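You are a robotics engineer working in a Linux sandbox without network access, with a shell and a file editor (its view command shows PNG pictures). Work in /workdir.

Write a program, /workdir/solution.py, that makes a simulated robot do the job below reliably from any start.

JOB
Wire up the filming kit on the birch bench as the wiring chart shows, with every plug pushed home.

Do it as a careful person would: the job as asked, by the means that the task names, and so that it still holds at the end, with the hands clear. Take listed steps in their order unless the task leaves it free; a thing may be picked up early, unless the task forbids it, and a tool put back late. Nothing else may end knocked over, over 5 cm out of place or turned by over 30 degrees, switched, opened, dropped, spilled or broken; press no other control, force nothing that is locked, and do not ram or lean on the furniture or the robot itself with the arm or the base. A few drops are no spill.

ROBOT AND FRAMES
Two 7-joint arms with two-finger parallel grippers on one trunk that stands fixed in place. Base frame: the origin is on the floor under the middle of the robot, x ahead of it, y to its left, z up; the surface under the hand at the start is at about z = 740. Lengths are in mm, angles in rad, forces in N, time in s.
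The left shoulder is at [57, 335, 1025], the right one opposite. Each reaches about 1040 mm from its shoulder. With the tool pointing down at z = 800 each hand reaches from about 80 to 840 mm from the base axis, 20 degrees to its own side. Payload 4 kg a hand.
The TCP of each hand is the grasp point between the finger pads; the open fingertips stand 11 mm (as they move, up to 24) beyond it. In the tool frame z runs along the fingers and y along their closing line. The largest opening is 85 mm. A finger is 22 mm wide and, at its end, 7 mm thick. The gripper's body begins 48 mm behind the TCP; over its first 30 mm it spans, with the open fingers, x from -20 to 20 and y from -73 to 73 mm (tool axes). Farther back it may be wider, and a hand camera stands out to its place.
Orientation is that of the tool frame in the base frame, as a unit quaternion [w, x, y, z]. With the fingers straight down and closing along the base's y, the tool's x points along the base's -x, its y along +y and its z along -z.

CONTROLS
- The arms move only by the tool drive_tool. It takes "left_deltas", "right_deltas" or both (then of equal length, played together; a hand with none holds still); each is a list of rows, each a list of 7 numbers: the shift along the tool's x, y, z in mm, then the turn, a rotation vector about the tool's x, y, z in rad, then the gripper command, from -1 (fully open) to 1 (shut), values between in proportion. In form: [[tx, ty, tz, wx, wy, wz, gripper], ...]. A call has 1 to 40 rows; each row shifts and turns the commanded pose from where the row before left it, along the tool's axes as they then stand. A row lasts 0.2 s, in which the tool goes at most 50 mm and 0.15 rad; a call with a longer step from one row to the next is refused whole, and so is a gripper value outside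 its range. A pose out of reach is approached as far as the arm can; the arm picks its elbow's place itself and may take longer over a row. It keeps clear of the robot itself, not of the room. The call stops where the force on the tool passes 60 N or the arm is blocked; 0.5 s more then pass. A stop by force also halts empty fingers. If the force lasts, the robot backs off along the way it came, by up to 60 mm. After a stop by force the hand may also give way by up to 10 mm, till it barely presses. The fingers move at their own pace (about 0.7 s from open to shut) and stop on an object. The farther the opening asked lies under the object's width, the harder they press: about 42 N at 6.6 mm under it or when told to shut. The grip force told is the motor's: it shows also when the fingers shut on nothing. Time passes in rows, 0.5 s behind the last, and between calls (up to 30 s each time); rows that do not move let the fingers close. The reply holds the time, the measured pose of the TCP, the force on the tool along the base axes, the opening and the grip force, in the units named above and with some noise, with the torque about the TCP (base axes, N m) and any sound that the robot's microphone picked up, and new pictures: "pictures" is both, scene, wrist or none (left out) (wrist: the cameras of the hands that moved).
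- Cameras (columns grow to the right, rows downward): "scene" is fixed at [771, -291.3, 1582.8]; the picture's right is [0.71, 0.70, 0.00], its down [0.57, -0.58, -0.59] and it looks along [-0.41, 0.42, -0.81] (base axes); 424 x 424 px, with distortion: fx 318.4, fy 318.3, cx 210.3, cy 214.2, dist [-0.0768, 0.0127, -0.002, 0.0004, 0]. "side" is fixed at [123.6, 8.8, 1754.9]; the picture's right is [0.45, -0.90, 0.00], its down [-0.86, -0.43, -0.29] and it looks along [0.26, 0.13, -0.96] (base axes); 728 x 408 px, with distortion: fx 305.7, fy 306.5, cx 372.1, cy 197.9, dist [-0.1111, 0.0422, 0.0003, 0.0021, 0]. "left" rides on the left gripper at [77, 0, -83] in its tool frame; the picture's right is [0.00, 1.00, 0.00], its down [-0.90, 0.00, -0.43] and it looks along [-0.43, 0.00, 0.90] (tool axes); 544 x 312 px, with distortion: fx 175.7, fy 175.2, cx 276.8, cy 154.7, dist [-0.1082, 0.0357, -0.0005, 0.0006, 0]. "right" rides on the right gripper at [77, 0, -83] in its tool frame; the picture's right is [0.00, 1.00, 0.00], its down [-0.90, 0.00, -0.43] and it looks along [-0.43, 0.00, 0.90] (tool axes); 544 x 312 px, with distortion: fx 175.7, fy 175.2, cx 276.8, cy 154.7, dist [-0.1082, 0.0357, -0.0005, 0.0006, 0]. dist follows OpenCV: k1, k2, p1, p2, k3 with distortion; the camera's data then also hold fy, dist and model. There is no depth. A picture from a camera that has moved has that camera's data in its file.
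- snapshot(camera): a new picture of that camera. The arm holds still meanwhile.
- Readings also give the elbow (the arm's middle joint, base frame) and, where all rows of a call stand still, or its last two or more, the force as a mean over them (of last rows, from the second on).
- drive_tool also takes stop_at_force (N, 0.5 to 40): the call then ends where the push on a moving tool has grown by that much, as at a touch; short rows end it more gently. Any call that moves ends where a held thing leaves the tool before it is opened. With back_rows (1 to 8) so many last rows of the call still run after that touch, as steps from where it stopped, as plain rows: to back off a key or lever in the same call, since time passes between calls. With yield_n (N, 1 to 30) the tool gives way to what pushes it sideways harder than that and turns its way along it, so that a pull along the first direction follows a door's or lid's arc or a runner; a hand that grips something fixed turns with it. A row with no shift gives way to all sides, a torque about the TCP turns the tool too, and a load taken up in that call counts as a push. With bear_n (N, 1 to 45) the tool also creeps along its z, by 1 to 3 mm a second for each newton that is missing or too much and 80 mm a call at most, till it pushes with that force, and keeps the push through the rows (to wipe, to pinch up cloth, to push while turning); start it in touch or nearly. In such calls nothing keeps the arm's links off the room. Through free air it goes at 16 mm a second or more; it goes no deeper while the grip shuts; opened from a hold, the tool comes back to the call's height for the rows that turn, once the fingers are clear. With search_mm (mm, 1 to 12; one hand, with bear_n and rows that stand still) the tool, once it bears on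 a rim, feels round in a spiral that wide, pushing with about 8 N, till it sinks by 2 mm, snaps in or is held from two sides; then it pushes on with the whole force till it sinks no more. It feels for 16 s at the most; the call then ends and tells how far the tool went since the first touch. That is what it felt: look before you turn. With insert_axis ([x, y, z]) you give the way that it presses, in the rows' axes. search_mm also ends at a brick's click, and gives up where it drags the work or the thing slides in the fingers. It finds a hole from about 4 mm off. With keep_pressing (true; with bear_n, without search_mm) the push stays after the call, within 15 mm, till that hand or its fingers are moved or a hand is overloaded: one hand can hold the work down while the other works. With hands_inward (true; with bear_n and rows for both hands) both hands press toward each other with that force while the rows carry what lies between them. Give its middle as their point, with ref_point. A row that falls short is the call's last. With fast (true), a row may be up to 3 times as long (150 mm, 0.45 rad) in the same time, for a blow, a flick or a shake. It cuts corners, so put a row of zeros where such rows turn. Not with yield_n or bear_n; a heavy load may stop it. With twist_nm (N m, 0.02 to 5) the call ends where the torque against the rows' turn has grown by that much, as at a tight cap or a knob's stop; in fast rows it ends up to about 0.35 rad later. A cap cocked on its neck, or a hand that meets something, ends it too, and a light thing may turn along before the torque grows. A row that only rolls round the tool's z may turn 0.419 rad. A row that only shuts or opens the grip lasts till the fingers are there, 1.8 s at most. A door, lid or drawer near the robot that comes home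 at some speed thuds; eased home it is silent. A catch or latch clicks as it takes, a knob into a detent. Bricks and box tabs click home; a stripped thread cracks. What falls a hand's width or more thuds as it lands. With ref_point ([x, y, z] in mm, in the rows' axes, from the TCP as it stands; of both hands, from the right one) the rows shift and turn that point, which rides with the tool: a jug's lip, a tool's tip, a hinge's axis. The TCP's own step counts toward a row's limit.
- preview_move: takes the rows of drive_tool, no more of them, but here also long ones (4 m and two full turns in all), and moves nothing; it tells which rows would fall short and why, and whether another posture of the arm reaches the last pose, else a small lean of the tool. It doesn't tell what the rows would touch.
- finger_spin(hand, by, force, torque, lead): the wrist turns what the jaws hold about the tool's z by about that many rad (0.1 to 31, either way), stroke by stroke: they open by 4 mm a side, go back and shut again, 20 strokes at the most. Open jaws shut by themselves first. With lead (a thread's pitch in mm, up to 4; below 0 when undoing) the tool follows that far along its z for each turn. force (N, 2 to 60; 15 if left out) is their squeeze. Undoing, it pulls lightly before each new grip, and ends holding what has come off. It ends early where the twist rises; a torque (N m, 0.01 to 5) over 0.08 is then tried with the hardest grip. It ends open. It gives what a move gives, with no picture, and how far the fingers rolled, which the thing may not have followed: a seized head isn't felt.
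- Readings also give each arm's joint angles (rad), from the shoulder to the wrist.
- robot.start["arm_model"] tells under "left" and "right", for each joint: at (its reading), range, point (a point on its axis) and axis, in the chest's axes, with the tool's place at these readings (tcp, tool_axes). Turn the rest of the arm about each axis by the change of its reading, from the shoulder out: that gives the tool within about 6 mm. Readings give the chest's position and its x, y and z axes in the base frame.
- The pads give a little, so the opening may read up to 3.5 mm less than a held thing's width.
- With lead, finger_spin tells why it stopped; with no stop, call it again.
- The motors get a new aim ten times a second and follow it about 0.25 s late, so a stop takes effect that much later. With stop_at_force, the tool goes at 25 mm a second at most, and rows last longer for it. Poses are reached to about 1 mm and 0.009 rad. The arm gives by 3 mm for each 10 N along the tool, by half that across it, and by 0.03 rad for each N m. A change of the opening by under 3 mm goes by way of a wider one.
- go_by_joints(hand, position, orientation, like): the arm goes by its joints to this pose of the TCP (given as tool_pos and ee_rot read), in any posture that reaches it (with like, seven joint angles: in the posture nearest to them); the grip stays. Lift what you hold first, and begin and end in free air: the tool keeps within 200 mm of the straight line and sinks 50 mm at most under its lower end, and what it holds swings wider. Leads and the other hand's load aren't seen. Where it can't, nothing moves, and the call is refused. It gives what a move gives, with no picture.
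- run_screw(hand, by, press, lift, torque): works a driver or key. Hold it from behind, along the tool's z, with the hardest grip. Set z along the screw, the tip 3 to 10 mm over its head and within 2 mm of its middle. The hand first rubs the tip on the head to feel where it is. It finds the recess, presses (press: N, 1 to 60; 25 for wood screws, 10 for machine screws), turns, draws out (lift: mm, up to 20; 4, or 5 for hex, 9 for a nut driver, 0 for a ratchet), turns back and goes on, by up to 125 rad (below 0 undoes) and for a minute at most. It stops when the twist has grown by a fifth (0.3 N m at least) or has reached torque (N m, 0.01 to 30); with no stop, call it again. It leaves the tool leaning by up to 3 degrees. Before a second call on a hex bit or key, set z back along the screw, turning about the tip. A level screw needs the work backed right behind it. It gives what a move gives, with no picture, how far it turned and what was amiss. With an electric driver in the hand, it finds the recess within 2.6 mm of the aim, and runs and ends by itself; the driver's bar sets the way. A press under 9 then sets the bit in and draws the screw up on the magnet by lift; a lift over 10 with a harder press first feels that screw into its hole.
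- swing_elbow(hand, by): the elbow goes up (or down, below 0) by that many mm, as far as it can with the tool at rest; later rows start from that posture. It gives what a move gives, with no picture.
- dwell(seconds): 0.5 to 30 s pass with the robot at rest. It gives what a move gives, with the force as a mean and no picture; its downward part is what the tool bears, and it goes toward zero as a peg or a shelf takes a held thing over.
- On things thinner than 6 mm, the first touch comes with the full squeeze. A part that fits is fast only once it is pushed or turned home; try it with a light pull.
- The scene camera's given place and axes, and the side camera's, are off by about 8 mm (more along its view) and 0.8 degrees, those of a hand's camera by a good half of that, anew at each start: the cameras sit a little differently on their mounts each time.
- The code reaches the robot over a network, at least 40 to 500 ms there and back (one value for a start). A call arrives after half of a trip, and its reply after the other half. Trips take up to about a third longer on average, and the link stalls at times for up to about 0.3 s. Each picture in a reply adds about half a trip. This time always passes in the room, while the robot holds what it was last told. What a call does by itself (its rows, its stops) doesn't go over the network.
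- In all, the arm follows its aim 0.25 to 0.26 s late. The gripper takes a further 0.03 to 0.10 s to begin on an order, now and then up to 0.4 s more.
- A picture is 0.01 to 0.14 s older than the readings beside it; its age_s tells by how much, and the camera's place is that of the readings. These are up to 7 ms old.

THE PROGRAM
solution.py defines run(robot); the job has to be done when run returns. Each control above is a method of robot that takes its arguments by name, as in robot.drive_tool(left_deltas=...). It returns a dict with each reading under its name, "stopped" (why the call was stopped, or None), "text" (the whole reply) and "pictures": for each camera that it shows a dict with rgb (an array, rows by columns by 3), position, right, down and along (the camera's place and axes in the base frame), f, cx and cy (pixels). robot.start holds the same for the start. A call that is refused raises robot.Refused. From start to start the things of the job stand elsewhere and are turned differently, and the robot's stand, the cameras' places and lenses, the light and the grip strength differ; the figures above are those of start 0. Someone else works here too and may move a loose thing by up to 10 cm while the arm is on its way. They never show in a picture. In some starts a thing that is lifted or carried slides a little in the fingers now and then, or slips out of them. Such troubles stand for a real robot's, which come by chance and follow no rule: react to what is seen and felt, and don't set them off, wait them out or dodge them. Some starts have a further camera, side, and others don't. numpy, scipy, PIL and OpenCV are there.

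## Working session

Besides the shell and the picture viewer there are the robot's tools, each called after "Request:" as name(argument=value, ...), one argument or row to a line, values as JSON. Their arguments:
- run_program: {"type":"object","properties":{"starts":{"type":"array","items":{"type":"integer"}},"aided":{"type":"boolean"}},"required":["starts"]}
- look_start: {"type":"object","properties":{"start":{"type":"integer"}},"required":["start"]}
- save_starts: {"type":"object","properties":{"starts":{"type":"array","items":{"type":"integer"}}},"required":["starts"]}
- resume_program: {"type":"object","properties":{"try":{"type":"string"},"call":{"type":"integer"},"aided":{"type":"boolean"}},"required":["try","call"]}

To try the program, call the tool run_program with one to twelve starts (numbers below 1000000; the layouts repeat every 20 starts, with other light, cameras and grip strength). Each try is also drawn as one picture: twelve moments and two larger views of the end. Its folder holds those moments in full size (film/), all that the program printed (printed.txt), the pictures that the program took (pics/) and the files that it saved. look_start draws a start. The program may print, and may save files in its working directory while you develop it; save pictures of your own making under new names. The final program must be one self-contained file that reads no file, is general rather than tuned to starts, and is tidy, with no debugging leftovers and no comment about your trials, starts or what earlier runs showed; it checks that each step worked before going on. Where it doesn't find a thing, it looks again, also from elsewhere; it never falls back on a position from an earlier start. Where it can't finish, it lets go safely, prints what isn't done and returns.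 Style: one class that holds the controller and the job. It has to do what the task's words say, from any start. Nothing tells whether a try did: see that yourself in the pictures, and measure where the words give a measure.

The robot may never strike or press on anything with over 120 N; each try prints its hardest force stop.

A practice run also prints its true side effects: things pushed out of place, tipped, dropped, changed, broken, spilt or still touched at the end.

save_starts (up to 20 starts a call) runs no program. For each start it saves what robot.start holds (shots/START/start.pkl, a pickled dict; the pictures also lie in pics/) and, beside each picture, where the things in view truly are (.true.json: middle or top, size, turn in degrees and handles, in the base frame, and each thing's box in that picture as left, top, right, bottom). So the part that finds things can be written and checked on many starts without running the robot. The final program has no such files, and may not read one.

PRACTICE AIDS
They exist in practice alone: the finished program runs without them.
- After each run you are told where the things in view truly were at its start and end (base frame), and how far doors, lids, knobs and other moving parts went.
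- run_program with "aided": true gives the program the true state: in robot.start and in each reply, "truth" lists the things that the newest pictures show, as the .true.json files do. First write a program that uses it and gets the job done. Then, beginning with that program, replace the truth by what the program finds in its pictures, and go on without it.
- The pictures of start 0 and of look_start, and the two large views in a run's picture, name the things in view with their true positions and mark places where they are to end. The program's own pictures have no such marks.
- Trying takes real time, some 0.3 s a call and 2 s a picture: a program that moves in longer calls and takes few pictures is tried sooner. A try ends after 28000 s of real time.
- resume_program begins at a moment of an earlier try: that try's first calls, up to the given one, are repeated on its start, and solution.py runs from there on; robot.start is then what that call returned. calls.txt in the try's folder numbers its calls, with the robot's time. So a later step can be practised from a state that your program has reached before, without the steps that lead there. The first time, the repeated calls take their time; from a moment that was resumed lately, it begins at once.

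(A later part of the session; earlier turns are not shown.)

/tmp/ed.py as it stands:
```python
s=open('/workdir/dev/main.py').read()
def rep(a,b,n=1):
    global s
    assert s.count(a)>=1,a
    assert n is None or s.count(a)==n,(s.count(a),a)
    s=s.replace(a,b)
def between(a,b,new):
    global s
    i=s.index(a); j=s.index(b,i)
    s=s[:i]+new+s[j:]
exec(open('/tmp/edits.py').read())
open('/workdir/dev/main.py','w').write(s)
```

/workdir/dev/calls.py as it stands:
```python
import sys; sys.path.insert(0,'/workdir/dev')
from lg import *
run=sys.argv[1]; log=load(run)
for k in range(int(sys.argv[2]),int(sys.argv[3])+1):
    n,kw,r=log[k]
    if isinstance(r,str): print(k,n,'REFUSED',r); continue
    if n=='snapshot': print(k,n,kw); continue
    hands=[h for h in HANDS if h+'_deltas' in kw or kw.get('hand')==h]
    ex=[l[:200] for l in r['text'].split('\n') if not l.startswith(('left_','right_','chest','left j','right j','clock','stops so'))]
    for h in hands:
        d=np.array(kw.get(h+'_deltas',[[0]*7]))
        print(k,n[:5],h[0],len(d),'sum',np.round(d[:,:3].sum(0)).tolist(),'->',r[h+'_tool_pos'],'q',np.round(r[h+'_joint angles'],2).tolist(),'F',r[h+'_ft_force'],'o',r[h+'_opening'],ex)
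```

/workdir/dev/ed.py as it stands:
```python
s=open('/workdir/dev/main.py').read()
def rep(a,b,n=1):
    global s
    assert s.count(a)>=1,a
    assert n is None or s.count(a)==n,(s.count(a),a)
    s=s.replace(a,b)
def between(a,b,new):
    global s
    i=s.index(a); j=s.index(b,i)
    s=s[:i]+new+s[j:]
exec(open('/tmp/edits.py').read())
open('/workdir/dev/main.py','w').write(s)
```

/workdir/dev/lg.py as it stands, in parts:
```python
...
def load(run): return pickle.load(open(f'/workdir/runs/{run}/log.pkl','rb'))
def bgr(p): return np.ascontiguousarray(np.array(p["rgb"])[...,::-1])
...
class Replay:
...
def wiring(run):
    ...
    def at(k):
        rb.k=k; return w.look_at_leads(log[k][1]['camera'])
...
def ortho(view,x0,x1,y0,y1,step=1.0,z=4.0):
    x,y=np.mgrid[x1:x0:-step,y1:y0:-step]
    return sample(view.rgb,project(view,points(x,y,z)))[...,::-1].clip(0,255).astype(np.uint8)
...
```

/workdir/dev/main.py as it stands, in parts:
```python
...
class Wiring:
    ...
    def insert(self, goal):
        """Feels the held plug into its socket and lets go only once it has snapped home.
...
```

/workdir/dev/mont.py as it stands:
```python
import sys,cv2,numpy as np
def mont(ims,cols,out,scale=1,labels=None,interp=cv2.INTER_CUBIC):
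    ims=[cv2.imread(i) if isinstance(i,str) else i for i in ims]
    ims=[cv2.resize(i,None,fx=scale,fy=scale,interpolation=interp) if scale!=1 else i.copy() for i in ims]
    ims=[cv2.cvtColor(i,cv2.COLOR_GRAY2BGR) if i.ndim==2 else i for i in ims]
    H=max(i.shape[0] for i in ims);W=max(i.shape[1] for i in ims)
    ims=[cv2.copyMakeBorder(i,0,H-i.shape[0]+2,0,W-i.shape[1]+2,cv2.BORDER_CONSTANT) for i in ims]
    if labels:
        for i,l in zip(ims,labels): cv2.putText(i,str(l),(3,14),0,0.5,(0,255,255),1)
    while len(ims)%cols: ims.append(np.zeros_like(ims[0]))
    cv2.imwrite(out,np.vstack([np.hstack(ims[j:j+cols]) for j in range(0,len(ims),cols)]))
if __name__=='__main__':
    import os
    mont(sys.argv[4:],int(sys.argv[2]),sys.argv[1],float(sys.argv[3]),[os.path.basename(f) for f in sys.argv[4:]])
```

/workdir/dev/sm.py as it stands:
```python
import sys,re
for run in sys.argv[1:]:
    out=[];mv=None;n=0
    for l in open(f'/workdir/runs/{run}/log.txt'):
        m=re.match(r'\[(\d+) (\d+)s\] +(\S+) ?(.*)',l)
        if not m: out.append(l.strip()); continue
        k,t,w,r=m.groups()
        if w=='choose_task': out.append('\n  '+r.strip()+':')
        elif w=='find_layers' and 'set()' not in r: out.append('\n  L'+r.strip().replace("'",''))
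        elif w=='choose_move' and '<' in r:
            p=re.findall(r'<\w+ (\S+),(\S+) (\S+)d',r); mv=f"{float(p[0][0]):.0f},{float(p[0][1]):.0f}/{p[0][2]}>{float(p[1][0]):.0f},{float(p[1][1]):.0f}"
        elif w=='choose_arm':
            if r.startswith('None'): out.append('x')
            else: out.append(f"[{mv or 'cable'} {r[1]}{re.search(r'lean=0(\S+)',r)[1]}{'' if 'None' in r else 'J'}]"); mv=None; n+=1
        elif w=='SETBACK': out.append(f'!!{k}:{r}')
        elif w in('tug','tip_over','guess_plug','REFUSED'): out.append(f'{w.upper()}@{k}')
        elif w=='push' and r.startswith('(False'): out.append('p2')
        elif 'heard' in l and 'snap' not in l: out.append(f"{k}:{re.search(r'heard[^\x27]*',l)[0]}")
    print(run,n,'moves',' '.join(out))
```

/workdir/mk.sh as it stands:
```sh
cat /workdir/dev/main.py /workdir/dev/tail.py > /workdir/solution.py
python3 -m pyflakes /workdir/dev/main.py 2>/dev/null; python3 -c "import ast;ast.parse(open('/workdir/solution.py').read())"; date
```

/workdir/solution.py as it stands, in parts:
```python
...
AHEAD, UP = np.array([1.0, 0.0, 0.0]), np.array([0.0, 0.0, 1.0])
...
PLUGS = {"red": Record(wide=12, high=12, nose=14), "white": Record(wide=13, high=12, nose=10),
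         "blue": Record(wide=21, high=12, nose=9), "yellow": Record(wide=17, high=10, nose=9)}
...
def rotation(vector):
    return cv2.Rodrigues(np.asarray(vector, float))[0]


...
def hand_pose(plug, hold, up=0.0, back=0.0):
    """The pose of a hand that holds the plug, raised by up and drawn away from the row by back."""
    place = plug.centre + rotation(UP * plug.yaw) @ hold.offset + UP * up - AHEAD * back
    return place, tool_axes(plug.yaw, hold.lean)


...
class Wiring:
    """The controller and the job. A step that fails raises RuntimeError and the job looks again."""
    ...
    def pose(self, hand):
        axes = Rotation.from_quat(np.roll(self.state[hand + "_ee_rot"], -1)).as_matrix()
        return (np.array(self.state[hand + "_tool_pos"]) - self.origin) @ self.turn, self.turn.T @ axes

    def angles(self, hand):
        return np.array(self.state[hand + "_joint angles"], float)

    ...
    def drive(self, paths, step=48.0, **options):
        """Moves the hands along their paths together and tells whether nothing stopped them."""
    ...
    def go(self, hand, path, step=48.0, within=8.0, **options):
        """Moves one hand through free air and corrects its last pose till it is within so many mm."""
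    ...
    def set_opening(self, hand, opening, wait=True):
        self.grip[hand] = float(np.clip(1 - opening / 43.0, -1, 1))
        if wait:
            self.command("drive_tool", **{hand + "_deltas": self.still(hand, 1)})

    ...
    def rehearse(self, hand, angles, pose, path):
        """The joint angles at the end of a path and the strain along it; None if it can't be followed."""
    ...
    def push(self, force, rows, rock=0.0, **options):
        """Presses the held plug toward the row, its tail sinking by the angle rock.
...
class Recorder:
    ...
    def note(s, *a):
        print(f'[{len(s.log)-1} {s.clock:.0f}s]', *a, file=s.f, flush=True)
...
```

```bash
cd /workdir && python3 dev/sm.py 016_start7; awk -F'[][ ]' '($2>=138 && $2<=175) || ($2>=325 && $2<=365)' runs/016_start7/log.txt | cut -c1-260; python3 dev/calls.py 016_start7 146 151 | cut -c1-200;python3 dev/calls.py 016_start7 332 338 | cut -c1-200; cat > /tmp/a.py <<'E'
import sys; sys.path.insert(0,'/workdir/dev')
from lg import *
log=load('016_start7')
ks=[[i for i in range(k-20,k) if log[i][0]=='snapshot'][-1] for k in (150,337)]
ims=[bgr(log[k][2]['pictures'][log[k][1]['camera']])[0:250,130:430] for k in ks]
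mont(ims,2,'/workdir/v/a.png',3,ks)
E
python3 /tmp/a.py
```

```text
016_start7 31 moves 
  (blue (160 290)): [-120,158/-10>-85,205 l.00] 
  (yellow (0 130)): [-96,-24/-10>-85,30 r.00J] 
  (white (-180 -55)): [-48,360/0>-120,330 l.00] [-48,471/0>-85,405 l.00] [-116,324/-20>-85,130 l.00] [-82,393/40>-85,-145 r.00J] [-84,112/30>-85,-70 r.00J] !!150:something is in the way beside the white lead 
  L{(white, yellow)} 
  (red (635 770)): [-21,614/-30>-85,755 l.45J] [-74,518/-40>-85,655 l.00J] 
  L{(white, yellow)} 
  (blue None): [-94,267/-10>-85,405 l.00] [-81,206/-30>-85,305 l.00] [-81,404/10>-15,559 l.15] p2 p2 p2 p2 p2 p2 !!265:the blue plug did not snap into monitor IN 
  L{(white, yellow)} 
  (blue None): [-87,555/10>-15,559 l.15] [-75,312/-40>-15,463 l.15] p2 p2 
  L{(white, yellow)} 
  (white (-180 -55)): [-84,112/30>-85,-70 r.00J] !!337:something is in the way beside the white lead 
  L{(white, yellow)} 
  (red None): [-82,654/10>-85,605 l.00] [-86,756/10>-85,655 l.00] [-81,604/10>-85,355 l.00] [-87,642/50>-60,405 l.00] [-81,352/0>-15,250 l.15] p2 p2 p2 p2 p2 p2 !!433:the red plug did not snap into mic OUT 
  L{(white, yellow)} 
  (red None): [-50,406/20>-15,379 l.15] p2 p2 p2 p2 p2 p2 !!467:the red plug did not snap into camera MIC 
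  L{(white, yellow)} 
  (red None): [-80,248/-10>-15,250 l.15] p2 [-90,357/0>-15,379 l.15] 
  L{(white, yellow)} 
  (white (-180 -55)): [cable r.00J] TUG@546 [-148,84/30>-85,-70 r.00J] 
  (yellow None): [-82,82/0>-85,305 l.00] [-81,39/-50>-15,158 l.15] [-78,303/20>-15,337 l.15] p2 p2 p2 p2 
  (white None): [-84,-74/-10>-15,102 r.15J] p2 p2 p2 p2 p2 p2 !!660:the white plug did not snap into hub 12 V 
  (white None): [-88,105/10>-15,102 l.15] [-82,-138/-40>-15,0 r.15J] p2 p2 p2 p2
[140 273s] survey None <red -21.0,613.5 -30d score=0.92> <red -73.5,514.5 -30d score=0.92> <white -84.0,112.5 30d score=0.97> <white -78.0,-151.5 -30d score=0.94> <blue -94.5,267.0 -10d score=0.95> <blue -82.5,204.0 10d score=0.93> <yellow -81.0,87.0 0d score=
[140 273s] choose_move ((0 4) <white -84.0,112.5 30d score=0.97> <white -85.0,-70.0 0d>) 
[140 273s] choose_arm (right {lean=0.00 offset=[-3.0, 0.0, 19.2] opening=27.00} [-0.11, 0.46, -0.96, 1.56, 0.38, 1.32, 2.77]) 
[142 281s]     go_by_joints {'hand': 'right'} []
[144 283s] fit_outline 0.10 
[144 283s] find_close <white -84.1,113.1 30d score=0.99> 
[144 283s] fit_fingers {lean=0.00 offset=[0.0, 0.0, 23.0] opening=21.00} 
[150 292s]     drive_tool {'stop_at_force': 7.0} ["stopped in row 4 (right hand): the force on the tool changed by as much as was asked; the commanded pose now lies on the row's line, as far along as the tool got"]
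[150 292s] SETBACK something is in the way beside the white lead
[153 299s]     go_by_joints {'hand': 'right'} []
[156 301s] survey None <red -73.5,514.5 -30d score=0.93> <red -21.0,613.5 -30d score=0.92> <white -84.0,112.5 30d score=0.97> <white -78.0,-151.5 -30d score=0.94> <blue -94.5,267.0 -10d score=0.95> <blue -82.5,204.0 10d score=0.91> <yellow -79.5,87.0 0d score=
[162 313s] find_layers {('white', 'yellow')} 
[162 313s] choose_task (red (635 770)) 
[162 313s] choose_move ((1 22) <red -21.0,613.5 -30d score=0.92> <red -85.0,755.0 0d>) 
[162 313s] choose_arm (left {lean=0.45 offset=[-9.84, 0.0, 21.6] opening=26.00} [0.36, -0.0, 0.91, 2.06, -0.5, 0.92, -1.8]) 
[164 329s]     go_by_joints {'hand': 'left'} []
[166 331s] fit_outline 0.06 
[166 331s] find_close <red -20.7,613.6 -29d score=0.98> 
[166 331s] fit_fingers {lean=0.45 offset=[-9.84, 0.0, 21.6] opening=26.00} 
[172 341s] take None open 11.9 F [1.4, 0.5, 0.1] {lean=0.45 offset=[-11.31, -0.0, 21.82] opening=26.00}
[174 346s]     drive_tool {'stop_at_force': 5.0} ["stopped in row 3 (left hand): the force on the tool changed by as much as was asked; the commanded pose now lies on the row's line, as far along as the tool got"]
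[327 717s] survey None <red -82.5,655.5 10d score=0.96> <red -82.5,757.5 20d score=0.95> <white -84.0,112.5 30d score=0.98> <white -78.0,-151.5 -30d score=0.95> <yellow -79.5,87.0 0d score=0.94> <yellow -81.0,27.0 10d score=0.91>
[330 722s] find_layers {('white', 'yellow')} 
[330 722s] choose_task (white (-180 -55)) 
[330 722s] choose_move ((0 4) <white -84.0,112.5 30d score=0.98> <white -85.0,-70.0 0d>) 
[330 722s] choose_arm (right {lean=0.00 offset=[-3.0, 0.0, 19.2] opening=27.00} [-0.11, 0.46, -0.96, 1.56, 0.38, 1.32, 2.77]) 
[331 727s]     go_by_joints {'hand': 'right'} []
[333 728s] fit_outline 0.09 
[333 728s] find_close <white -84.5,112.7 30d score=0.98> 
[333 728s] fit_fingers {lean=0.00 offset=[0.0, 0.0, 23.0] opening=21.00} 
[337 736s]     drive_tool {'stop_at_force': 7.0} ["stopped in row 4 (right hand): the force on the tool changed by as much as was asked; the commanded pose now lies on the row's line, as far along as the tool got"]
[337 736s] SETBACK something is in the way beside the white lead
[340 744s]     go_by_joints {'hand': 'right'} []
[343 745s] survey None <red -82.5,654.0 10d score=0.96> <red -82.5,757.5 20d score=0.94> <white -84.0,112.5 30d score=0.96> <white -76.5,-153.0 -30d score=0.94> <yellow -79.5,87.0 0d score=0.95> <yellow -81.0,27.0 10d score=0.90>
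[346 750s] find_layers {('white', 'yellow')} 
[346 750s] choose_task (red None) 
[346 750s] choose_move ((0 19) <red -82.5,654.0 10d score=0.96> <red -85.0,605.0 0d>) 
[346 750s] choose_arm (left {lean=0.00 offset=[-3.0, 0.0, 19.2] opening=26.00} None) 
[349 755s] fit_outline 0.06 
[349 755s] find_close <red -85.2,653.8 7d score=0.98> 
[349 755s] fit_fingers {lean=0.00 offset=[-3.0, 0.0, 19.2] opening=26.00} 
[353 762s] take None open 11.9 F [0.0, -0.4, 0.3] {lean=0.00 offset=[-4.05, 0.0, 19.22] opening=26.00}
[355 766s]     drive_tool {'stop_at_force': 5.0} ["stopped in row 3 (left hand): the force on the tool changed by as much as was asked; the commanded pose now lies on the row's line, as far along as the tool got"]
[361 776s]     go_by_joints {'hand': 'right'} []
[364 778s] survey None <red -85.5,756.0 10d score=0.95> <red -82.5,604.5 0d score=0.93> <white -84.0,112.5 30d score=0.97> <white -78.0,-151.5 -30d score=0.95> <yellow -79.5,87.0 0d score=0.95> <yellow -81.0,27.0 10d score=0.92>
[364 778s] choose_move ((0 19) <red -85.5,756.0 10d score=0.95> <red -85.0,655.0 0d>) 
[364 778s] choose_arm (left {lean=0.00 offset=[-3.0, 0.0, 19.2] opening=26.00} None) 
146 drive r 10 sum [-4.0, 2.0, 43.0] -> [481.2, -113.0, 782.5] q [0.05, 0.86, -0.7, 1.73, 0.73, 0.83, 2.58] F [0.3, -0.4, 0.5] o 21.4 []
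147 drive r 1 sum [0.0, 0.0, -2.0] -> [481.4, -112.0, 783.8] q [0.05, 0.86, -0.7, 1.73, 0.72, 0.83, 2.57] F [0.8, 0.6, -0.4] o 21.4 []
148 drive r 1 sum [1.0, -0.0, -0.0] -> [479.8, -113.0, 784.8] q [0.04, 0.86, -0.7, 1.74, 0.72, 0.83, 2.58] F [0.3, -0.5, -0.2] o 21.4 []
149 drive r 1 sum [-1.0, -0.0, 1.0] -> [480.0, -112.8, 783.9] q [0.04, 0.86, -0.7, 1.74, 0.72, 0.82, 2.57] F [-0.2, -0.2, -0.6] o 21.4 []
150 drive r 4 sum [-0.0, -0.0, 15.0] -> [480.7, -112.6, 773.9] q [0.05, 0.87, -0.69, 1.74, 0.74, 0.8, 2.56] F [-0.5, 0.6, 0.5] o 21.4 ["stopped in row 4 (right hand): the force on the tool changed by 
151 drive r 5 sum [-0.0, 0.0, -61.0] -> [478.8, -113.2, 834.5] q [0.0, 0.78, -0.77, 1.7, 0.65, 0.93, 2.62] F [0.3, 0.0, 0.4] o 21.4 []
332 drive r 5 sum [-47.0, -26.0, 196.0] -> [478.2, -114.3, 823.7] q [0.02, 0.79, -0.75, 1.71, 0.66, 0.91, 2.62] F [0.4, -0.2, 0.3] o 85.2 []
333 snapshot {'camera': 'right'}
334 drive r 1 sum [0.0, 0.0, 0.0] -> [478.4, -114.5, 824.1] q [0.01, 0.79, -0.75, 1.71, 0.66, 0.91, 2.62] F [0.1, 0.2, -0.8] o 20.8 []
335 drive r 10 sum [-2.0, 0.0, 40.0] -> [479.5, -113.8, 784.5] q [0.04, 0.86, -0.7, 1.74, 0.72, 0.83, 2.58] F [-0.3, 0.3, 0.8] o 20.8 []
336 drive r 1 sum [-1.0, 0.0, 0.0] -> [480.0, -112.7, 783.8] q [0.05, 0.86, -0.7, 1.74, 0.72, 0.83, 2.58] F [0.1, 0.2, -0.3] o 20.8 []
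337 drive r 4 sum [0.0, -0.0, 15.0] -> [480.2, -112.9, 773.9] q [0.06, 0.87, -0.68, 1.74, 0.74, 0.81, 2.57] F [-0.1, 0.9, 0.8] o 20.8 ["stopped in row 4 (right hand): the force on the tool changed by 
338 drive r 5 sum [0.0, -0.0, -61.0] -> [479.7, -113.6, 835.2] q [0.0, 0.78, -0.77, 1.69, 0.65, 0.95, 2.64] F [0.1, 0.3, 0.2] o 21.1 []
```

View /workdir/v/a.png

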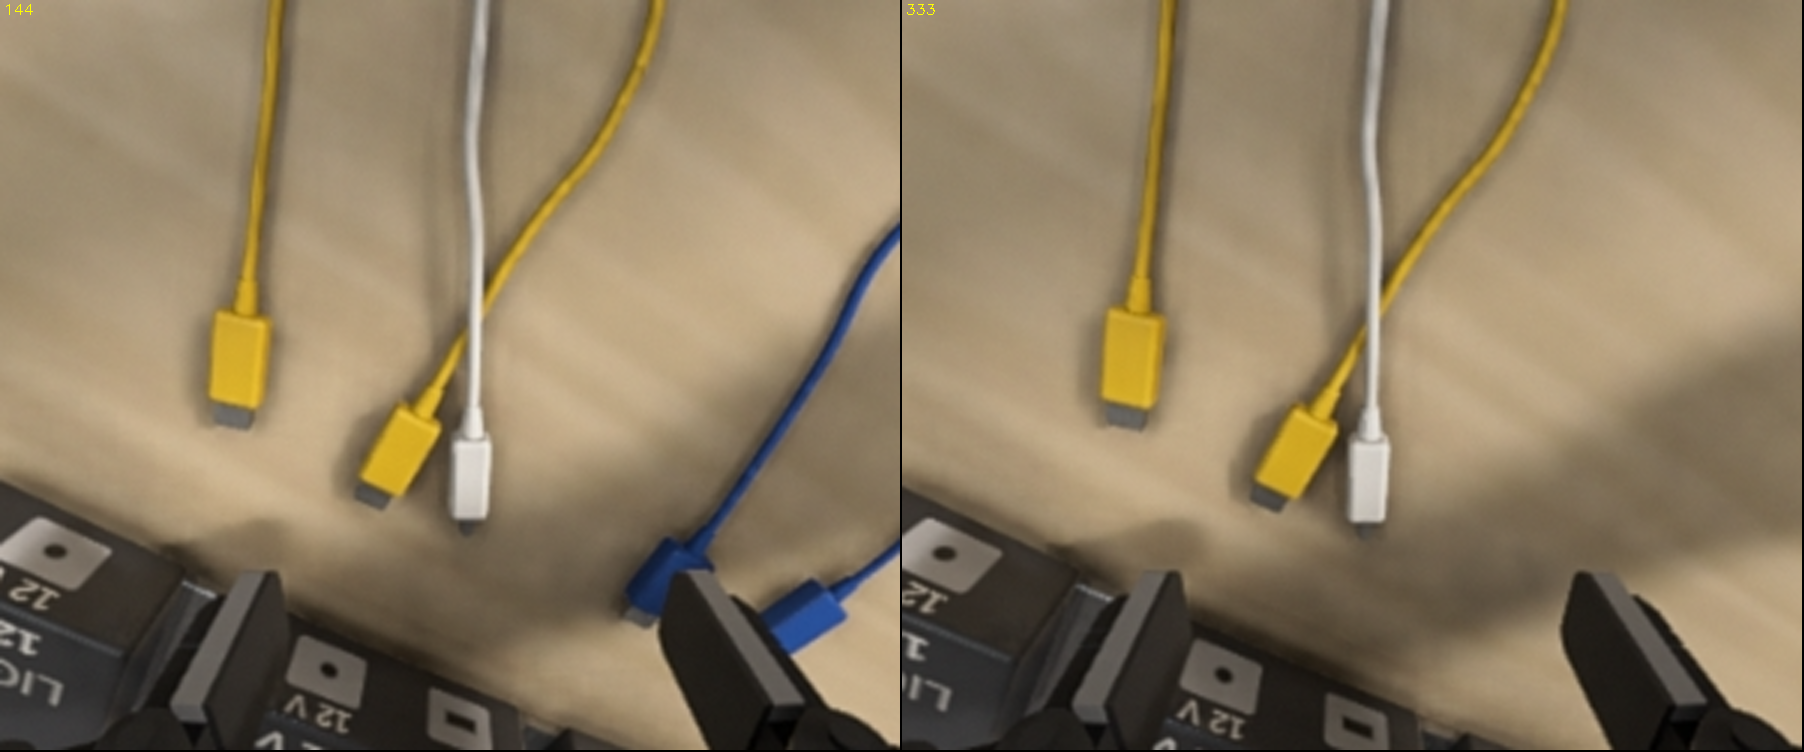

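```bash
cd /workdir && cat > /tmp/edits.py <<'E'
rep("snapped |= self.push(24.0, 6, rock)[0]","snapped |= self.push(20.0, 6, rock)[0]")
E
python3 dev/ed.py && cat > dev/t_side.py <<'E'

# ---------------- dev test: wide plugs stood on their side
_lay = Wiring.lay_down
def lay_down(self, spot):
    n = self.__dict__.setdefault('stood', Counter())
    lead = spot.lead
    if lead in ('blue', 'yellow') and self.held.plug.size is PLUGS[lead] and n[lead] < 2:
        hand, hold = self.held.hand, self.held.hold
        place, axes = hand_pose(spot, hold)
        for ang in (1.35, -1.35, 1.2, -1.2):
            roll = rotation(AHEAD * ang)
            low = spot.centre + UP * 36 + roll @ (place - spot.centre)
            path = [hand_pose(spot, hold, 80), (low + UP * 50, roll @ axes), (low, roll @ axes)]
            if self.rehearse(hand, self.angles(hand), self.pose(hand), path):
                n[lead] += 1
                self.go(hand, path[:-1], step=20.0)
                self.drive({hand: path[-1:]}, step=4.0, stop_at_force=4.0)
                self.set_opening(hand, spot.size.wide + 4)
                self.held = None
                self.robot.note('STOOD', lead, ang)
                self.go(hand, [(low - 30 * roll @ axes[:, 2], roll @ axes), (low - 30 * roll @ axes[:, 2] + UP * 60, roll @ axes), (place + UP * 120, axes)], step=15.0)
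                return
    _lay(self, spot)
Wiring.lay_down = lay_down
E
sh mk.sh && cat dev/t_side.py >> solution.py
```

```text
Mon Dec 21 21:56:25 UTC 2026
```

Request:
run_program(
  starts=[13,19],
)

```text
start 13: the program ran to its end; ended at 1426 s after 621 calls; force stops 0; side effects: none; picture: runs/017_start13/film.png
truly, at the start (base frame, mm): red lead middle [379.0, 331.0, 743.0]; red plug middle [489.0, 404.0, 746.0], turned -82.0 degrees; red plug middle [499.0, 291.0, 746.0], turned -78.0 degrees; white lead middle [377.0, 248.0, 743.0]; white plug middle [507.0, 246.0, 746.0], turned -116.0 degrees; white plug middle [451.0, 148.0, 746.0], turned -116.0 degrees; blue lead middle [436.0, -23.0, 743.0]; blue plug middle [529.0, 62.0, 746.0], turned -74.0 degrees; blue plug middle [561.0, -46.0, 746.0], turned -74.0 degrees; yellow lead middle [501.0, -149.0, 742.0]; yellow plug middle [616.0, -96.0, 745.0], turned -92.0 degrees; yellow plug middle [613.0, -208.0, 745.0], turned -92.0 degrees
truly, at the end (base frame, mm): red lead middle [396.0, 247.0, 743.0]; red plug middle [484.0, 393.0, 746.0], turned -43.0 degrees; red plug middle [489.0, 220.0, 747.0], turned -44.0 degrees; white lead middle [399.0, 71.0, 745.0]; white plug middle [498.0, 204.0, 746.0], turned -68.0 degrees; white plug middle [502.0, -53.0, 746.0], turned -106.0 degrees; blue lead middle [466.0, 506.0, 743.0]; blue plug middle [578.0, 556.0, 746.0], turned -83.0 degrees; blue plug middle [579.0, 482.0, 746.0], turned -80.0 degrees; yellow lead middle [501.0, -15.0, 742.0]; yellow plug middle [584.0, 58.0, 745.0], turned -81.0 degrees; yellow plug middle [631.0, -14.0, 745.0], turned -67.0 degrees
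Setback: the right hand was stopped on its way.
Setback: the white plug has turned.
Setback: the white plug has turned.
Setback: something is in the way beside the white lead.
Setback: something is in the way beside the white lead.
Setback: something is in the way beside the white lead.
Setback: something is in the way beside the white lead.
Setback: something is in the way beside the red lead.
Setback: something is in the way beside the white lead.
Setback: something is in the way beside the white lead.
Setback: something is in the way beside the white lead.
Setback: something is in the way beside the white lead.
Setback: the white cable can't be gripped anywhere.
Setback: something is in the way beside the white lead.
Setback: the white cable can't be gripped anywhere.
Setback: something is in the way beside the white lead.
Setback: the white cable can't be gripped anywhere.
Setback: something is in the way beside the white lead.
Setback: the white cable can't be gripped anywhere.
Not done: the red lead is not home in camera MIC.
Not done: the red lead is not home in mic OUT.
Not done: the white lead is not home in hub 12 V.
Not done: the white lead is not home in light 12 V.
Not done: the blue lead is not home in camera VIDEO.
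Not done: the blue lead is not home in monitor IN.
Not done: the yellow lead is not home in camera POWER.
Not done: the yellow lead is not home in hub 5 V.

start 19: the program ran to its end; ended at 840 s after 515 calls; force stops 0; side effects: none; picture: runs/017_start19/film.png
truly, at the start (base frame, mm): red lead middle [374.0, 300.0, 743.0]; red plug middle [493.0, 348.0, 746.0], turned -94.0 degrees; red plug middle [486.0, 237.0, 746.0], turned -94.0 degrees; white lead middle [311.0, 152.0, 743.0]; white plug middle [437.0, 173.0, 746.0], turned -107.0 degrees; white plug middle [404.0, 66.0, 746.0], turned -107.0 degrees; blue lead middle [349.0, -45.0, 743.0]; blue plug middle [472.0, -16.0, 746.0], turned -103.0 degrees; blue plug middle [447.0, -125.0, 746.0], turned -103.0 degrees; yellow lead middle [305.0, -254.0, 742.0]; yellow plug middle [403.0, -174.0, 745.0], turned -77.0 degrees; yellow plug middle [428.0, -283.0, 745.0], turned -77.0 degrees; wiring chart middle [784.0, 54.0, 978.0], turned -88.0 degrees
truly, at the end (base frame, mm): red lead middle [388.0, 39.0, 754.0]; red plug middle [502.0, 104.0, 770.0], turned -90.0 degrees; red plug middle [502.0, -25.0, 770.0], turned -90.0 degrees; white lead middle [387.0, -223.0, 760.0]; white plug middle [500.0, -275.0, 771.0], turned 90.0 degrees; white plug middle [499.0, -173.0, 771.0], turned 90.0 degrees; blue lead middle [387.0, 232.0, 757.0]; blue plug middle [499.0, 283.0, 771.0], turned -90.0 degrees; blue plug middle [499.0, 188.0, 771.0], turned -90.0 degrees; yellow lead middle [391.0, -28.0, 758.0]; yellow plug middle [499.0, 62.0, 771.0], turned -90.0 degrees; yellow plug middle [499.0, -117.0, 771.0], turned -90.0 degrees; wiring chart middle [784.0, 54.0, 978.0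], turned -88.0 degrees
All four leads are plugged in as the chart shows.
```

```bash
cd /workdir && python3 dev/sm.py 017_start13 017_start19; grep -E "STOOD|tip_over" runs/017_start1?/log.txt; awk -F'[][ ]' '($2>=100 && $2<=330)' runs/017_start13/log.txt | cut -c1-300 | head -120
```

```text
017_start13 30 moves 
  L{(red, white)} 
  (blue (635 770)): [-134,238/20>-85,380 l.00] [-98,141/-40>-85,330 r.15] [-90,416/10>-85,580 l.00] [-75,332/-30>-85,505 l.00] [-88,598/20>-85,730 l.00J] [-75,506/-30>-85,655 l.00J] 
  L{(red, white)} 
  (yellow None): [-48,80/0>-85,230 r.00] [-52,-22/-40>-15,158 r.15] !!161:the right hand was stopped on its way 
  L{(red, white)} 
  (white None): [-180,405/0>-120,180 l.00] !!174:the white plug has turned 
  L{(red, white)} 
  (white None): [-182,406/-160>-120,180 l.15J] !!188:the white plug has turned 
  L{(red, white)} 
  (white None): [cable l.00J] TUG@216 [-178,406/10>-120,180 l.00] [-159,447/30>-85,280 l.00] !!249:something is in the way beside the white lead 
  L{(red, white), (white, red), (white, yellow)} 
  (white None): [-158,447/30>-85,280 l.00] !!269:something is in the way beside the white lead 
  L{(red, white), (white, red), (white, yellow)} 
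  (white None): [cable l.00] TUG@296 [-164,423/30>-85,280 l.00] !!307:something is in the way beside the white lead 
  L{(red, white), (white, red), (white, yellow)} 
  (white None): [cable l.00] TUG@333 [-150,420/30>-85,280 l.00] !!345:something is in the way beside the white lead 
  L{(red, white), (white, yellow)} 
  (red (450 580)): [-164,432/50>-85,455 l.00] !!362:something is in the way beside the red lead 
  L{(red, white), (white, yellow)} 
  (white None): [cable l.00] TUG@387 [-150,410/30>-85,280 l.00] !!398:something is in the way beside the white lead 
  L{(red, white), (white, red), (white, yellow)} 
  (white None): [cable l.00] TUG@426 [-171,381/30>-85,280 l.00] !!438:something is in the way beside the white lead 
  L{(red, white), (white, red), (white, yellow)} 
  (white None): [-170,380/20>-85,280 l.00] !!456:something is in the way beside the white lead 
  L{(red, white), (white, red), (white, yellow)} 
  (white None): [cable l.00] TUG@482 REFUSED@484 [cable l.00] TUG@500 REFUSED@501 [-168,380/30>-85,280 l.00] !!511:something is in the way beside the white lead 
  L{(red, white), (white, red), (white, yellow)} 
  (white None): !!523:the white cable can't be gripped anywhere 
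  L{(red, white), (white, red), (white, yellow)} 
  (white None): [-168,378/20>-85,280 l.00] !!544:something is in the way beside the white lead 
  L{(red, white), (white, red), (white, yellow)} 
  (white None): !!557:the white cable can't be gripped anywhere 
  L{(red, white), (white, red), (white, yellow)} 
  (white None): [-166,378/20>-120,180 l.00] !!578:something is in the way beside the white lead 
  L{(red, white), (white, red), (white, yellow)} 
  (white None): !!591:the white cable can't be gripped anywhere 
  L{(red, white), (white, red), (white, yellow)} 
  (white None): [-166,376/20>-85,280 l.00] !!608:something is in the way beside the white lead 
  L{(red, white), (white, red), (white, yellow)} 
  (white None): !!621:the white cable can't be gripped anywhere
017_start19 24 moves 
  (blue (160 290)): [-64,150/-10>-85,205 l.00] 
  (yellow (0 130)): [-86,-8/10>-120,30 r.00J] 
  (white (-180 -55)): [-78,447/-20>-85,405 l.00] [-110,342/-10>-85,155 l.00] [-80,400/40>-85,-120 r.00J] [-82,140/30>-85,-70 r.00J] 
  (red (635 770)): [-21,624/0>-85,755 l.15] [-32,520/-30>-85,655 l.15] 
  (blue None): [-39,260/-10>-85,405 l.00] [-78,208/-20>-85,305 l.00] [-78,405/10>-15,559 l.15] [-75,306/-50>-15,463 l.15] 
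  (red None): [-81,656/10>-85,605 l.00] [-82,756/10>-85,655 l.00] [-82,608/10>-85,355 l.00] [-86,644/50>-60,405 l.00] [-81,352/0>-15,250 l.15] p2 [-54,405/0>-15,379 l.15] 
  (yellow None): [-114,105/0>-85,205 l.00] [-111,9/-30>-85,80 r.00J] [-80,68/0>-15,158 r.15J] [-84,230/10>-15,337 l.15] 
  (white None): [-81,-75/-10>-15,102 r.15J] [-76,-130/-40>-15,0 r.15J]
runs/017_start13/log.txt:[34 82s] STOOD blue 1.2
runs/017_start13/log.txt:[67 147s] STOOD blue 1.35
runs/017_start19/log.txt:[49 83s] STOOD yellow -1.35
runs/017_start19/log.txt:[410 646s] STOOD yellow -1.35
[100 209s]     drive_tool {'stop_at_force': 5.0} ["stopped in row 3 (left hand): the force on the tool changed by as much as was asked; the commanded pose now lies on the row's line, as far along as the tool got"]
[107 217s] survey None <red -177.0,579.0 10d score=0.88> <red -168.0,466.5 10d score=0.85> <white -159.0,420.0 -30d score=0.88> <white -181.5,405.0 0d score=0.78> <blue -84.0,732.0 10d score=0.94> <blue -75.0,505.5 -30d score=0.92> <yellow -51.0,-33.0 0d score=0.88> <yellow -48.0,79.5 0d score=0.87>
[107 217s] choose_move ((1 27) <blue -75.0,505.5 -30d score=0.92> <blue -85.0,655.0 0d>) 
[107 217s] choose_arm (left {lean=0.00 offset=[-3.0, 0.0, 19.2] opening=35.00} [0.51, 0.46, 0.81, 1.47, -0.34, 1.35, -2.3]) 
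[109 238s]     go_by_joints {'hand': 'left'} []
[111 240s] fit_outline 0.10 
[111 240s] fit_outline 0.20 
[111 240s] find_close <blue -75.1,505.8 -29d score=0.99> 
[111 240s] fit_fingers {lean=0.00 offset=[-3.0, 0.0, 19.2] opening=35.00} 
[116 249s] take None open 21.3 F [-0.6, 0.2, 0.9] {lean=0.00 offset=[-2.69, 0.0, 19.98] opening=35.00}
[124 277s]     go_by_joints {'hand': 'left'} []
[127 280s] survey None <red -178.5,579.0 10d score=0.89> <red -168.0,466.5 10d score=0.88> <white -159.0,420.0 -30d score=0.88> <white -181.5,405.0 0d score=0.78> <blue -84.0,733.5 10d score=0.94> <blue -82.5,658.5 10d score=0.93> <yellow -48.0,79.5 0d score=0.87> <yellow -52.5,-33.0 0d score=0.87>
[132 291s]     go_by_joints {'hand': 'left'} []
[133 291s] find_layers {('red', 'white')} 
[133 291s] choose_task (yellow None) 
[133 291s] choose_move ((0 13) <yellow -48.0,79.5 0d score=0.87> <yellow -85.0,230.0 0d>) 
[133 291s] choose_arm (right {lean=0.00 offset=[-3.0, 0.0, 20.2] opening=31.00} None) 
[135 295s] fit_outline 0.06 
[135 295s] fit_outline 0.29 
[135 295s] find_close <yellow -49.6,78.7 -1d score=0.97> 
[135 295s] fit_fingers {lean=0.00 offset=[-3.0, 0.0, 20.2] opening=31.00} 
[140 305s] take None open 16.6 F [0.4, -0.6, -0.2] {lean=0.00 offset=[-2.16, 0.0, 20.58] opening=31.00}
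[149 318s] survey None <red -178.5,579.0 10d score=0.91> <red -168.0,466.5 10d score=0.85> <white -157.5,420.0 -30d score=0.88> <white -180.0,405.0 0d score=0.78> <blue -84.0,733.5 10d score=0.94> <blue -82.5,658.5 10d score=0.94> <yellow -79.5,231.0 20d score=0.86> <yellow -52.5,-22.5 -40d score=0.
[149 318s] choose_move ((1 30) <yellow -52.5,-22.5 -40d score=0.85> <yellow -15.0,158.2 0d hub 5 V>) 
[149 318s] choose_arm (right {lean=0.15 offset=[-5.39, 0.0, 21.57] opening=31.00} None) 
[152 324s] fit_outline 0.08 
[152 324s] fit_outline 0.27 
[152 324s] find_close <yellow -54.1,-20.2 -40d score=0.98> 
[152 324s] fit_fingers {lean=0.15 offset=[-5.39, 0.0, 21.57] opening=31.00} 
[159 336s] take None open 16.9 F [0.2, -0.1, 0.3] {lean=0.15 offset=[-4.83, -0.0, 20.88] opening=31.00}
[161 341s]     drive_tool {} ['stopped in row 1 (right hand): the held thing left the tool; the commanded pose is now the measured one']
[161 341s] SETBACK the right hand was stopped on its way
[166 346s] survey None <red -178.5,579.0 10d score=0.89> <red -168.0,466.5 10d score=0.86> <white -159.0,420.0 -30d score=0.88> <white -180.0,405.0 0d score=0.77> <blue -82.5,658.5 10d score=0.94> <blue -84.0,733.5 10d score=0.94> <yellow -79.5,232.5 10d score=0.86> <yellow -31.5,162.0 20d score=0.8
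[171 357s]     go_by_joints {'hand': 'left'} []
[172 357s] find_layers {('red', 'white')} 
[172 357s] choose_task (white None) 
[172 357s] choose_move ((1 15) <white -180.0,405.0 0d score=0.77> <white -120.0,180.0 0d>) 
[172 357s] choose_arm (left {lean=0.00 offset=[-3.0, 0.0, 19.2] opening=27.00} None) 
[174 362s] fit_outline 0.12 
[174 362s] SETBACK the white plug has turned
[178 367s] survey None <red -178.5,579.0 10d score=0.90> <red -168.0,466.5 10d score=0.86> <white -159.0,420.0 -30d score=0.88> <white -181.5,406.5 -160d score=0.76> <blue -84.0,733.5 10d score=0.94> <blue -82.5,658.5 10d score=0.94> <yellow -30.0,162.0 20d score=0.87> <yellow -79.5,232.5 10d score=
[183 394s]     go_by_joints {'hand': 'right'} []
[184 394s] find_layers {('red', 'white')} 
[184 394s] choose_task (white None) 
[184 394s] choose_move ((1 15) <white -181.5,406.5 -160d score=0.76> <white -120.0,180.0 0d>) 
[184 394s] choose_arm (left {lean=0.15 offset=[-5.39, 0.0, 20.57] opening=27.00} [0.87, 1.01, 1.81, 1.41, -0.98, 2.0, 0.35]) 
[186 407s]     go_by_joints {'hand': 'left'} []
[188 409s] fit_outline 0.19 
[188 409s] SETBACK the white plug has turned
[191 420s]     go_by_joints {'hand': 'left'} []
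[193 440s]     go_by_joints {'hand': 'right'} []
[195 440s] survey None <red -178.5,579.0 10d score=0.90> <red -166.5,466.5 10d score=0.85> <white -159.0,420.0 -30d score=0.89> <white -181.5,403.5 0d score=0.77> <blue -82.5,658.5 10d score=0.94> <blue -84.0,733.5 10d score=0.94> <yellow -82.5,232.5 10d score=0.86> <yellow -31.5,162.0 20d score=0.8
[200 467s]     go_by_joints {'hand': 'right'} []
[201 467s] find_layers {('red', 'white')} 
[201 467s] choose_task (white None) 
[201 467s] choose_arm (left {lean=0.00 offset=[-3.0, 0.0, 23.2] opening=18.00} [0.97, 0.15, 1.01, 1.85, -0.13, 1.21, -2.53]) 
[203 487s]     go_by_joints {'hand': 'left'} []
[209 497s] take None open 3.4 F [1.0, 0.2, 0.5] {lean=0.00 offset=[-0.37, -0.0, 22.08] opening=22.00}
[212 502s]     drive_tool {'stop_at_force': 5.0} ["stopped in row 3 (left hand): the force on the tool changed by as much as was asked; the commanded pose now lies on the row's line, as far along as the tool got"]
[216 507s] tug None 
[218 526s]     go_by_joints {'hand': 'left'} []
[220 546s]     go_by_joints {'hand': 'right'} []
[222 546s] survey None <red -178.5,579.0 10d score=0.89> <red -172.5,471.0 10d score=0.89> <white -174.0,442.5 -30d score=0.97> <white -178.5,406.5 10d score=0.94> <blue -84.0,733.5 10d score=0.95> <blue -82.5,658.5 10d score=0.93> <yellow -82.5,232.5 10d score=0.87> <yellow -31.5,162.0 20d score=0.
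[222 546s] choose_move ((1 15) <white -178.5,406.5 10d score=0.94> <white -120.0,180.0 0d>) 
[222 546s] choose_arm (left {lean=0.00 offset=[-3.0, 0.0, 19.2] opening=27.00} None) 
[225 554s] fit_outline 0.09 
[225 554s] find_close <white -180.2,407.6 9d score=0.99> 
[225 554s] fit_fingers {lean=0.00 offset=[-3.0, 0.0, 19.2] opening=27.00} 
[232 565s] take None open 13.1 F [0.3, 0.2, 0.0] {lean=0.00 offset=[-3.78, -0.0, 18.78] opening=27.00}
[241 580s] survey None <red -177.0,577.5 20d score=0.90> <red -172.5,459.0 50d score=0.89> <white -118.5,183.0 -20d score=0.97> <white -159.0,447.0 30d score=0.90> <blue -84.0,733.5 10d score=0.95> <blue -82.5,658.5 10d score=0.92> <yellow -79.5,232.5 10d score=0.88> <yellow -30.0,162.0 20d score=0.
[241 580s] choose_move ((1 15) <white -159.0,447.0 30d score=0.90> <white -85.0,280.0 0d>) 
[241 580s] choose_arm (left {lean=0.00 offset=[-3.0, 0.0, 19.2] opening=27.00} None) 
[244 588s] fit_outline 0.09 
[244 588s] find_close <white -158.9,447.0 27d score=0.97> 
[244 588s] fit_fingers {lean=0.00 offset=[0.0, 0.0, 23.0] opening=21.00} 
[249 596s]     drive_tool {'stop_at_force': 7.0} ["stopped in row 4 (left hand): the force on the tool changed by as much as was asked; the commanded pose now lies on the row's line, as far along as the tool got"]
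[249 596s] SETBACK something is in the way beside the white lead
[253 600s] survey None <red -177.0,577.5 20d score=0.90> <red -171.0,459.0 50d score=0.89> <white -118.5,183.0 -20d score=0.98> <white -157.5,447.0 30d score=0.90> <blue -84.0,733.5 10d score=0.94> <blue -82.5,658.5 10d score=0.94> <yellow -79.5,232.5 10d score=0.87> <yellow -31.5,162.0 20d score=0.
[258 611s]     go_by_joints {'hand': 'left'} []
[261 615s] find_layers {('red', 'white'), ('white', 'red'), ('white', 'yellow')} 
[261 615s] choose_task (white None) 
[261 615s] choose_move ((1 15) <white -157.5,447.0 30d score=0.90> <white -85.0,280.0 0d>) 
[261 615s] choose_arm (left {lean=0.00 offset=[-3.0, 0.0, 19.2] opening=27.00} None) 
[263 618s] fit_outline 0.09 
[263 618s] find_close <white -158.0,446.8 27d score=0.96> 
[263 618s] fit_fingers {lean=0.00 offset=[0.0, 0.0, 23.0] opening=21.00} 
[269 628s]     drive_tool {'stop_at_force': 7.0} ["stopped in row 4 (left hand): the force on the tool changed by as much as was asked; the commanded pose now lies on the row's line, as far along as the tool got"]
[269 628s] SETBACK something is in the way beside the white lead
[273 632s] survey None <red -169.5,459.0 50d score=0.90> <red -177.0,577.5 20d score=0.89> <white -118.5,183.0 -20d score=0.97> <white -156.0,445.5 20d score=0.89> <blue -82.5,658.5 10d score=0.94> <blue -84.0,733.5 10d score=0.94> <yellow -81.0,232.5 10d score=0.88> <yellow -30.0,162.0 20d score=0.
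[278 643s]     go_by_joints {'hand': 'left'} []
[281 646s] find_layers {('red', 'white'), ('white', 'red'), ('white', 'yellow')} 
[281 646s] choose_task (white None) 
[281 646s] choose_arm (left {lean=0.00 offset=[-3.0, 0.0, 23.2] opening=18.00} None) 
[288 660s]     drive_tool {'stop_at_force': 7.0} ["stopped in row 4 (left hand): the force on the tool changed by as much as was asked; the commanded pose now lies on the row's line, as far along as the tool got"]
[289 661s] take None open 3.3 F [-1.0, 1.0, 2.8] {lean=0.00 offset=[0.36, 0.0, 25.58] opening=22.00}
[296 671s] tug None 
[299 674s] survey None <red -178.5,576.0 30d score=0.89> <red -177.0,435.0 50d score=0.89> <white -123.0,189.0 -20d score=0.96> <white -163.5,423.0 30d score=0.90> <blue -84.0,733.5 10d score=0.94> <blue -82.5,658.5 10d score=0.94> <yellow -79.5,232.5 10d score=0.88> <yellow -31.5,162.0 20d score=0.
[299 674s] choose_move ((1 15) <white -163.5,423.0 30d score=0.90> <white -85.0,280.0 0d>) 
[299 674s] choose_arm (left {lean=0.00 offset=[-3.0, 0.0, 19.2] opening=27.00} None) 
[302 682s] fit_outline 0.09 
[302 682s] find_close <white -165.3,422.1 28d score=0.98> 
[302 682s] fit_fingers {lean=0.00 offset=[0.0, 0.0, 23.0] opening=21.00} 
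[307 690s]     drive_tool {'stop_at_force': 7.0} ["stopped in row 4 (left hand): the force on the tool changed by as much as was asked; the commanded pose now lies on the row's line, as far along as the tool got"]
[307 690s] SETBACK something is in the way beside the white lead
[311 695s] survey None <red -175.5,436.5 50d score=0.90> <red -178.5,576.0 30d score=0.90> <white -123.0,189.0 -20d score=0.97> <white -162.0,421.5 20d score=0.88> <blue -82.5,658.5 10d score=0.94> <blue -84.0,733.5 10d score=0.93> <yellow -82.5,232.5 10d score=0.86> <yellow -31.5,162.0 20d score=0.
[316 721s]     go_by_joints {'hand': 'right'} []
[320 727s] find_layers {('red', 'white'), ('white', 'red'), ('white', 'yellow')} 
[320 727s] choose_task (white None) 
[320 727s] choose_arm (left {lean=0.00 offset=[-3.0, 0.0, 23.2] opening=18.00} None) 
[326 741s] take None open 3.1 F [0.3, -1.1, -0.1] {lean=0.00 offset=[0.25, -0.0, 21.98] opening=22.00}
```

View /workdir/runs/017_start13/film.png

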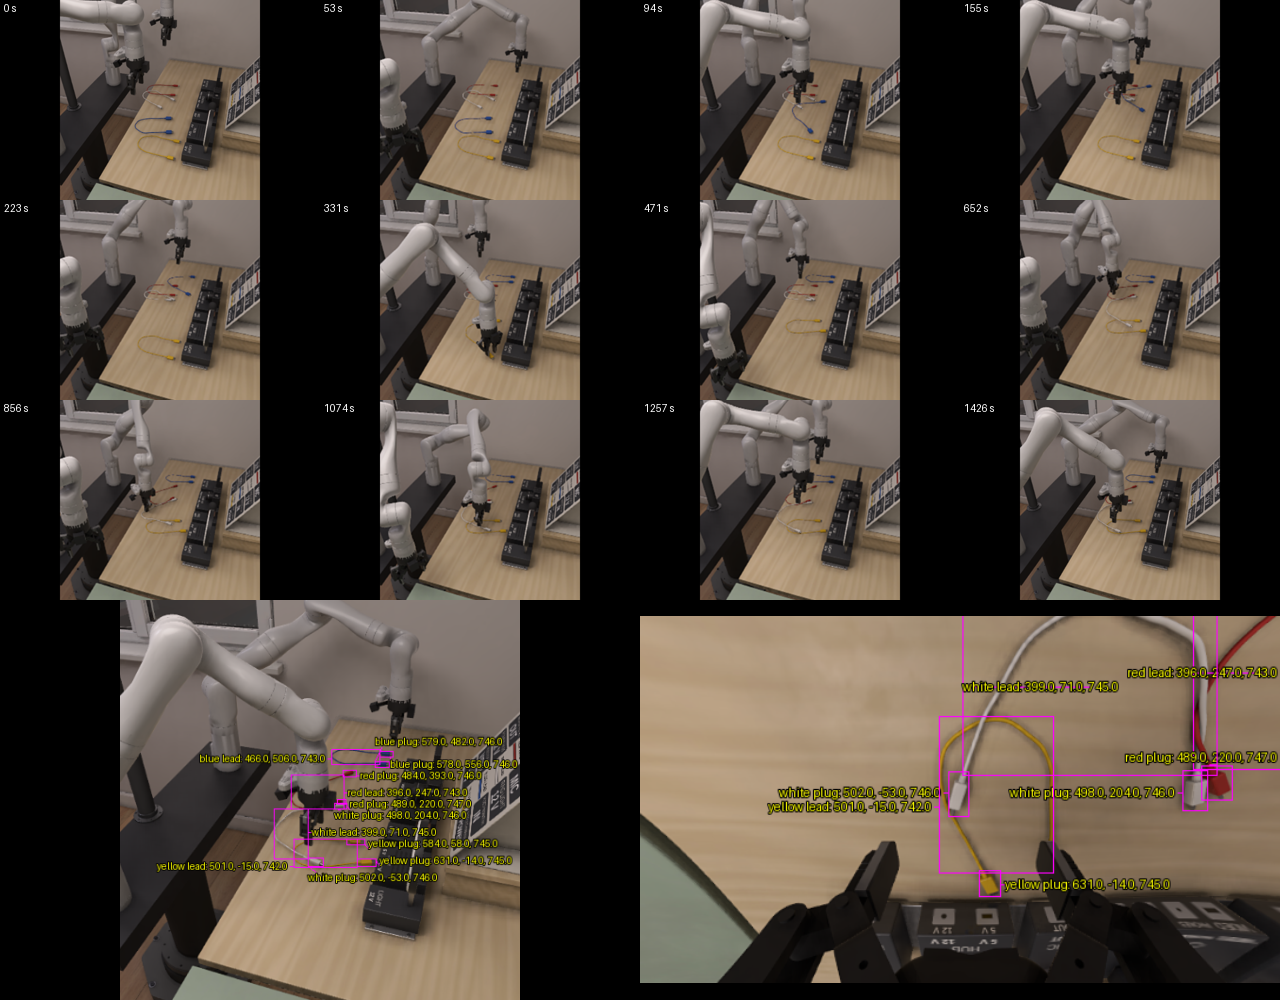

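```bash
cd /workdir && cat > /tmp/a.py <<'E'
import sys; sys.path.insert(0,'/workdir/dev')
from lg import *
w=wiring('017_start13'); log=w.log
ks=[[i for i in range(k-25,k+1) if log[i][0]=='snapshot'][-1] for k in (174,188,225,249,307,345,362,398,438,511)]
ims=[ortho(w.at(k),-330,-100,300,600,0.8) for k in ks]
mont(ims,5,'/workdir/v/a.png',1,ks)
E
python3 /tmp/a.py
```

```text
(no output)
```

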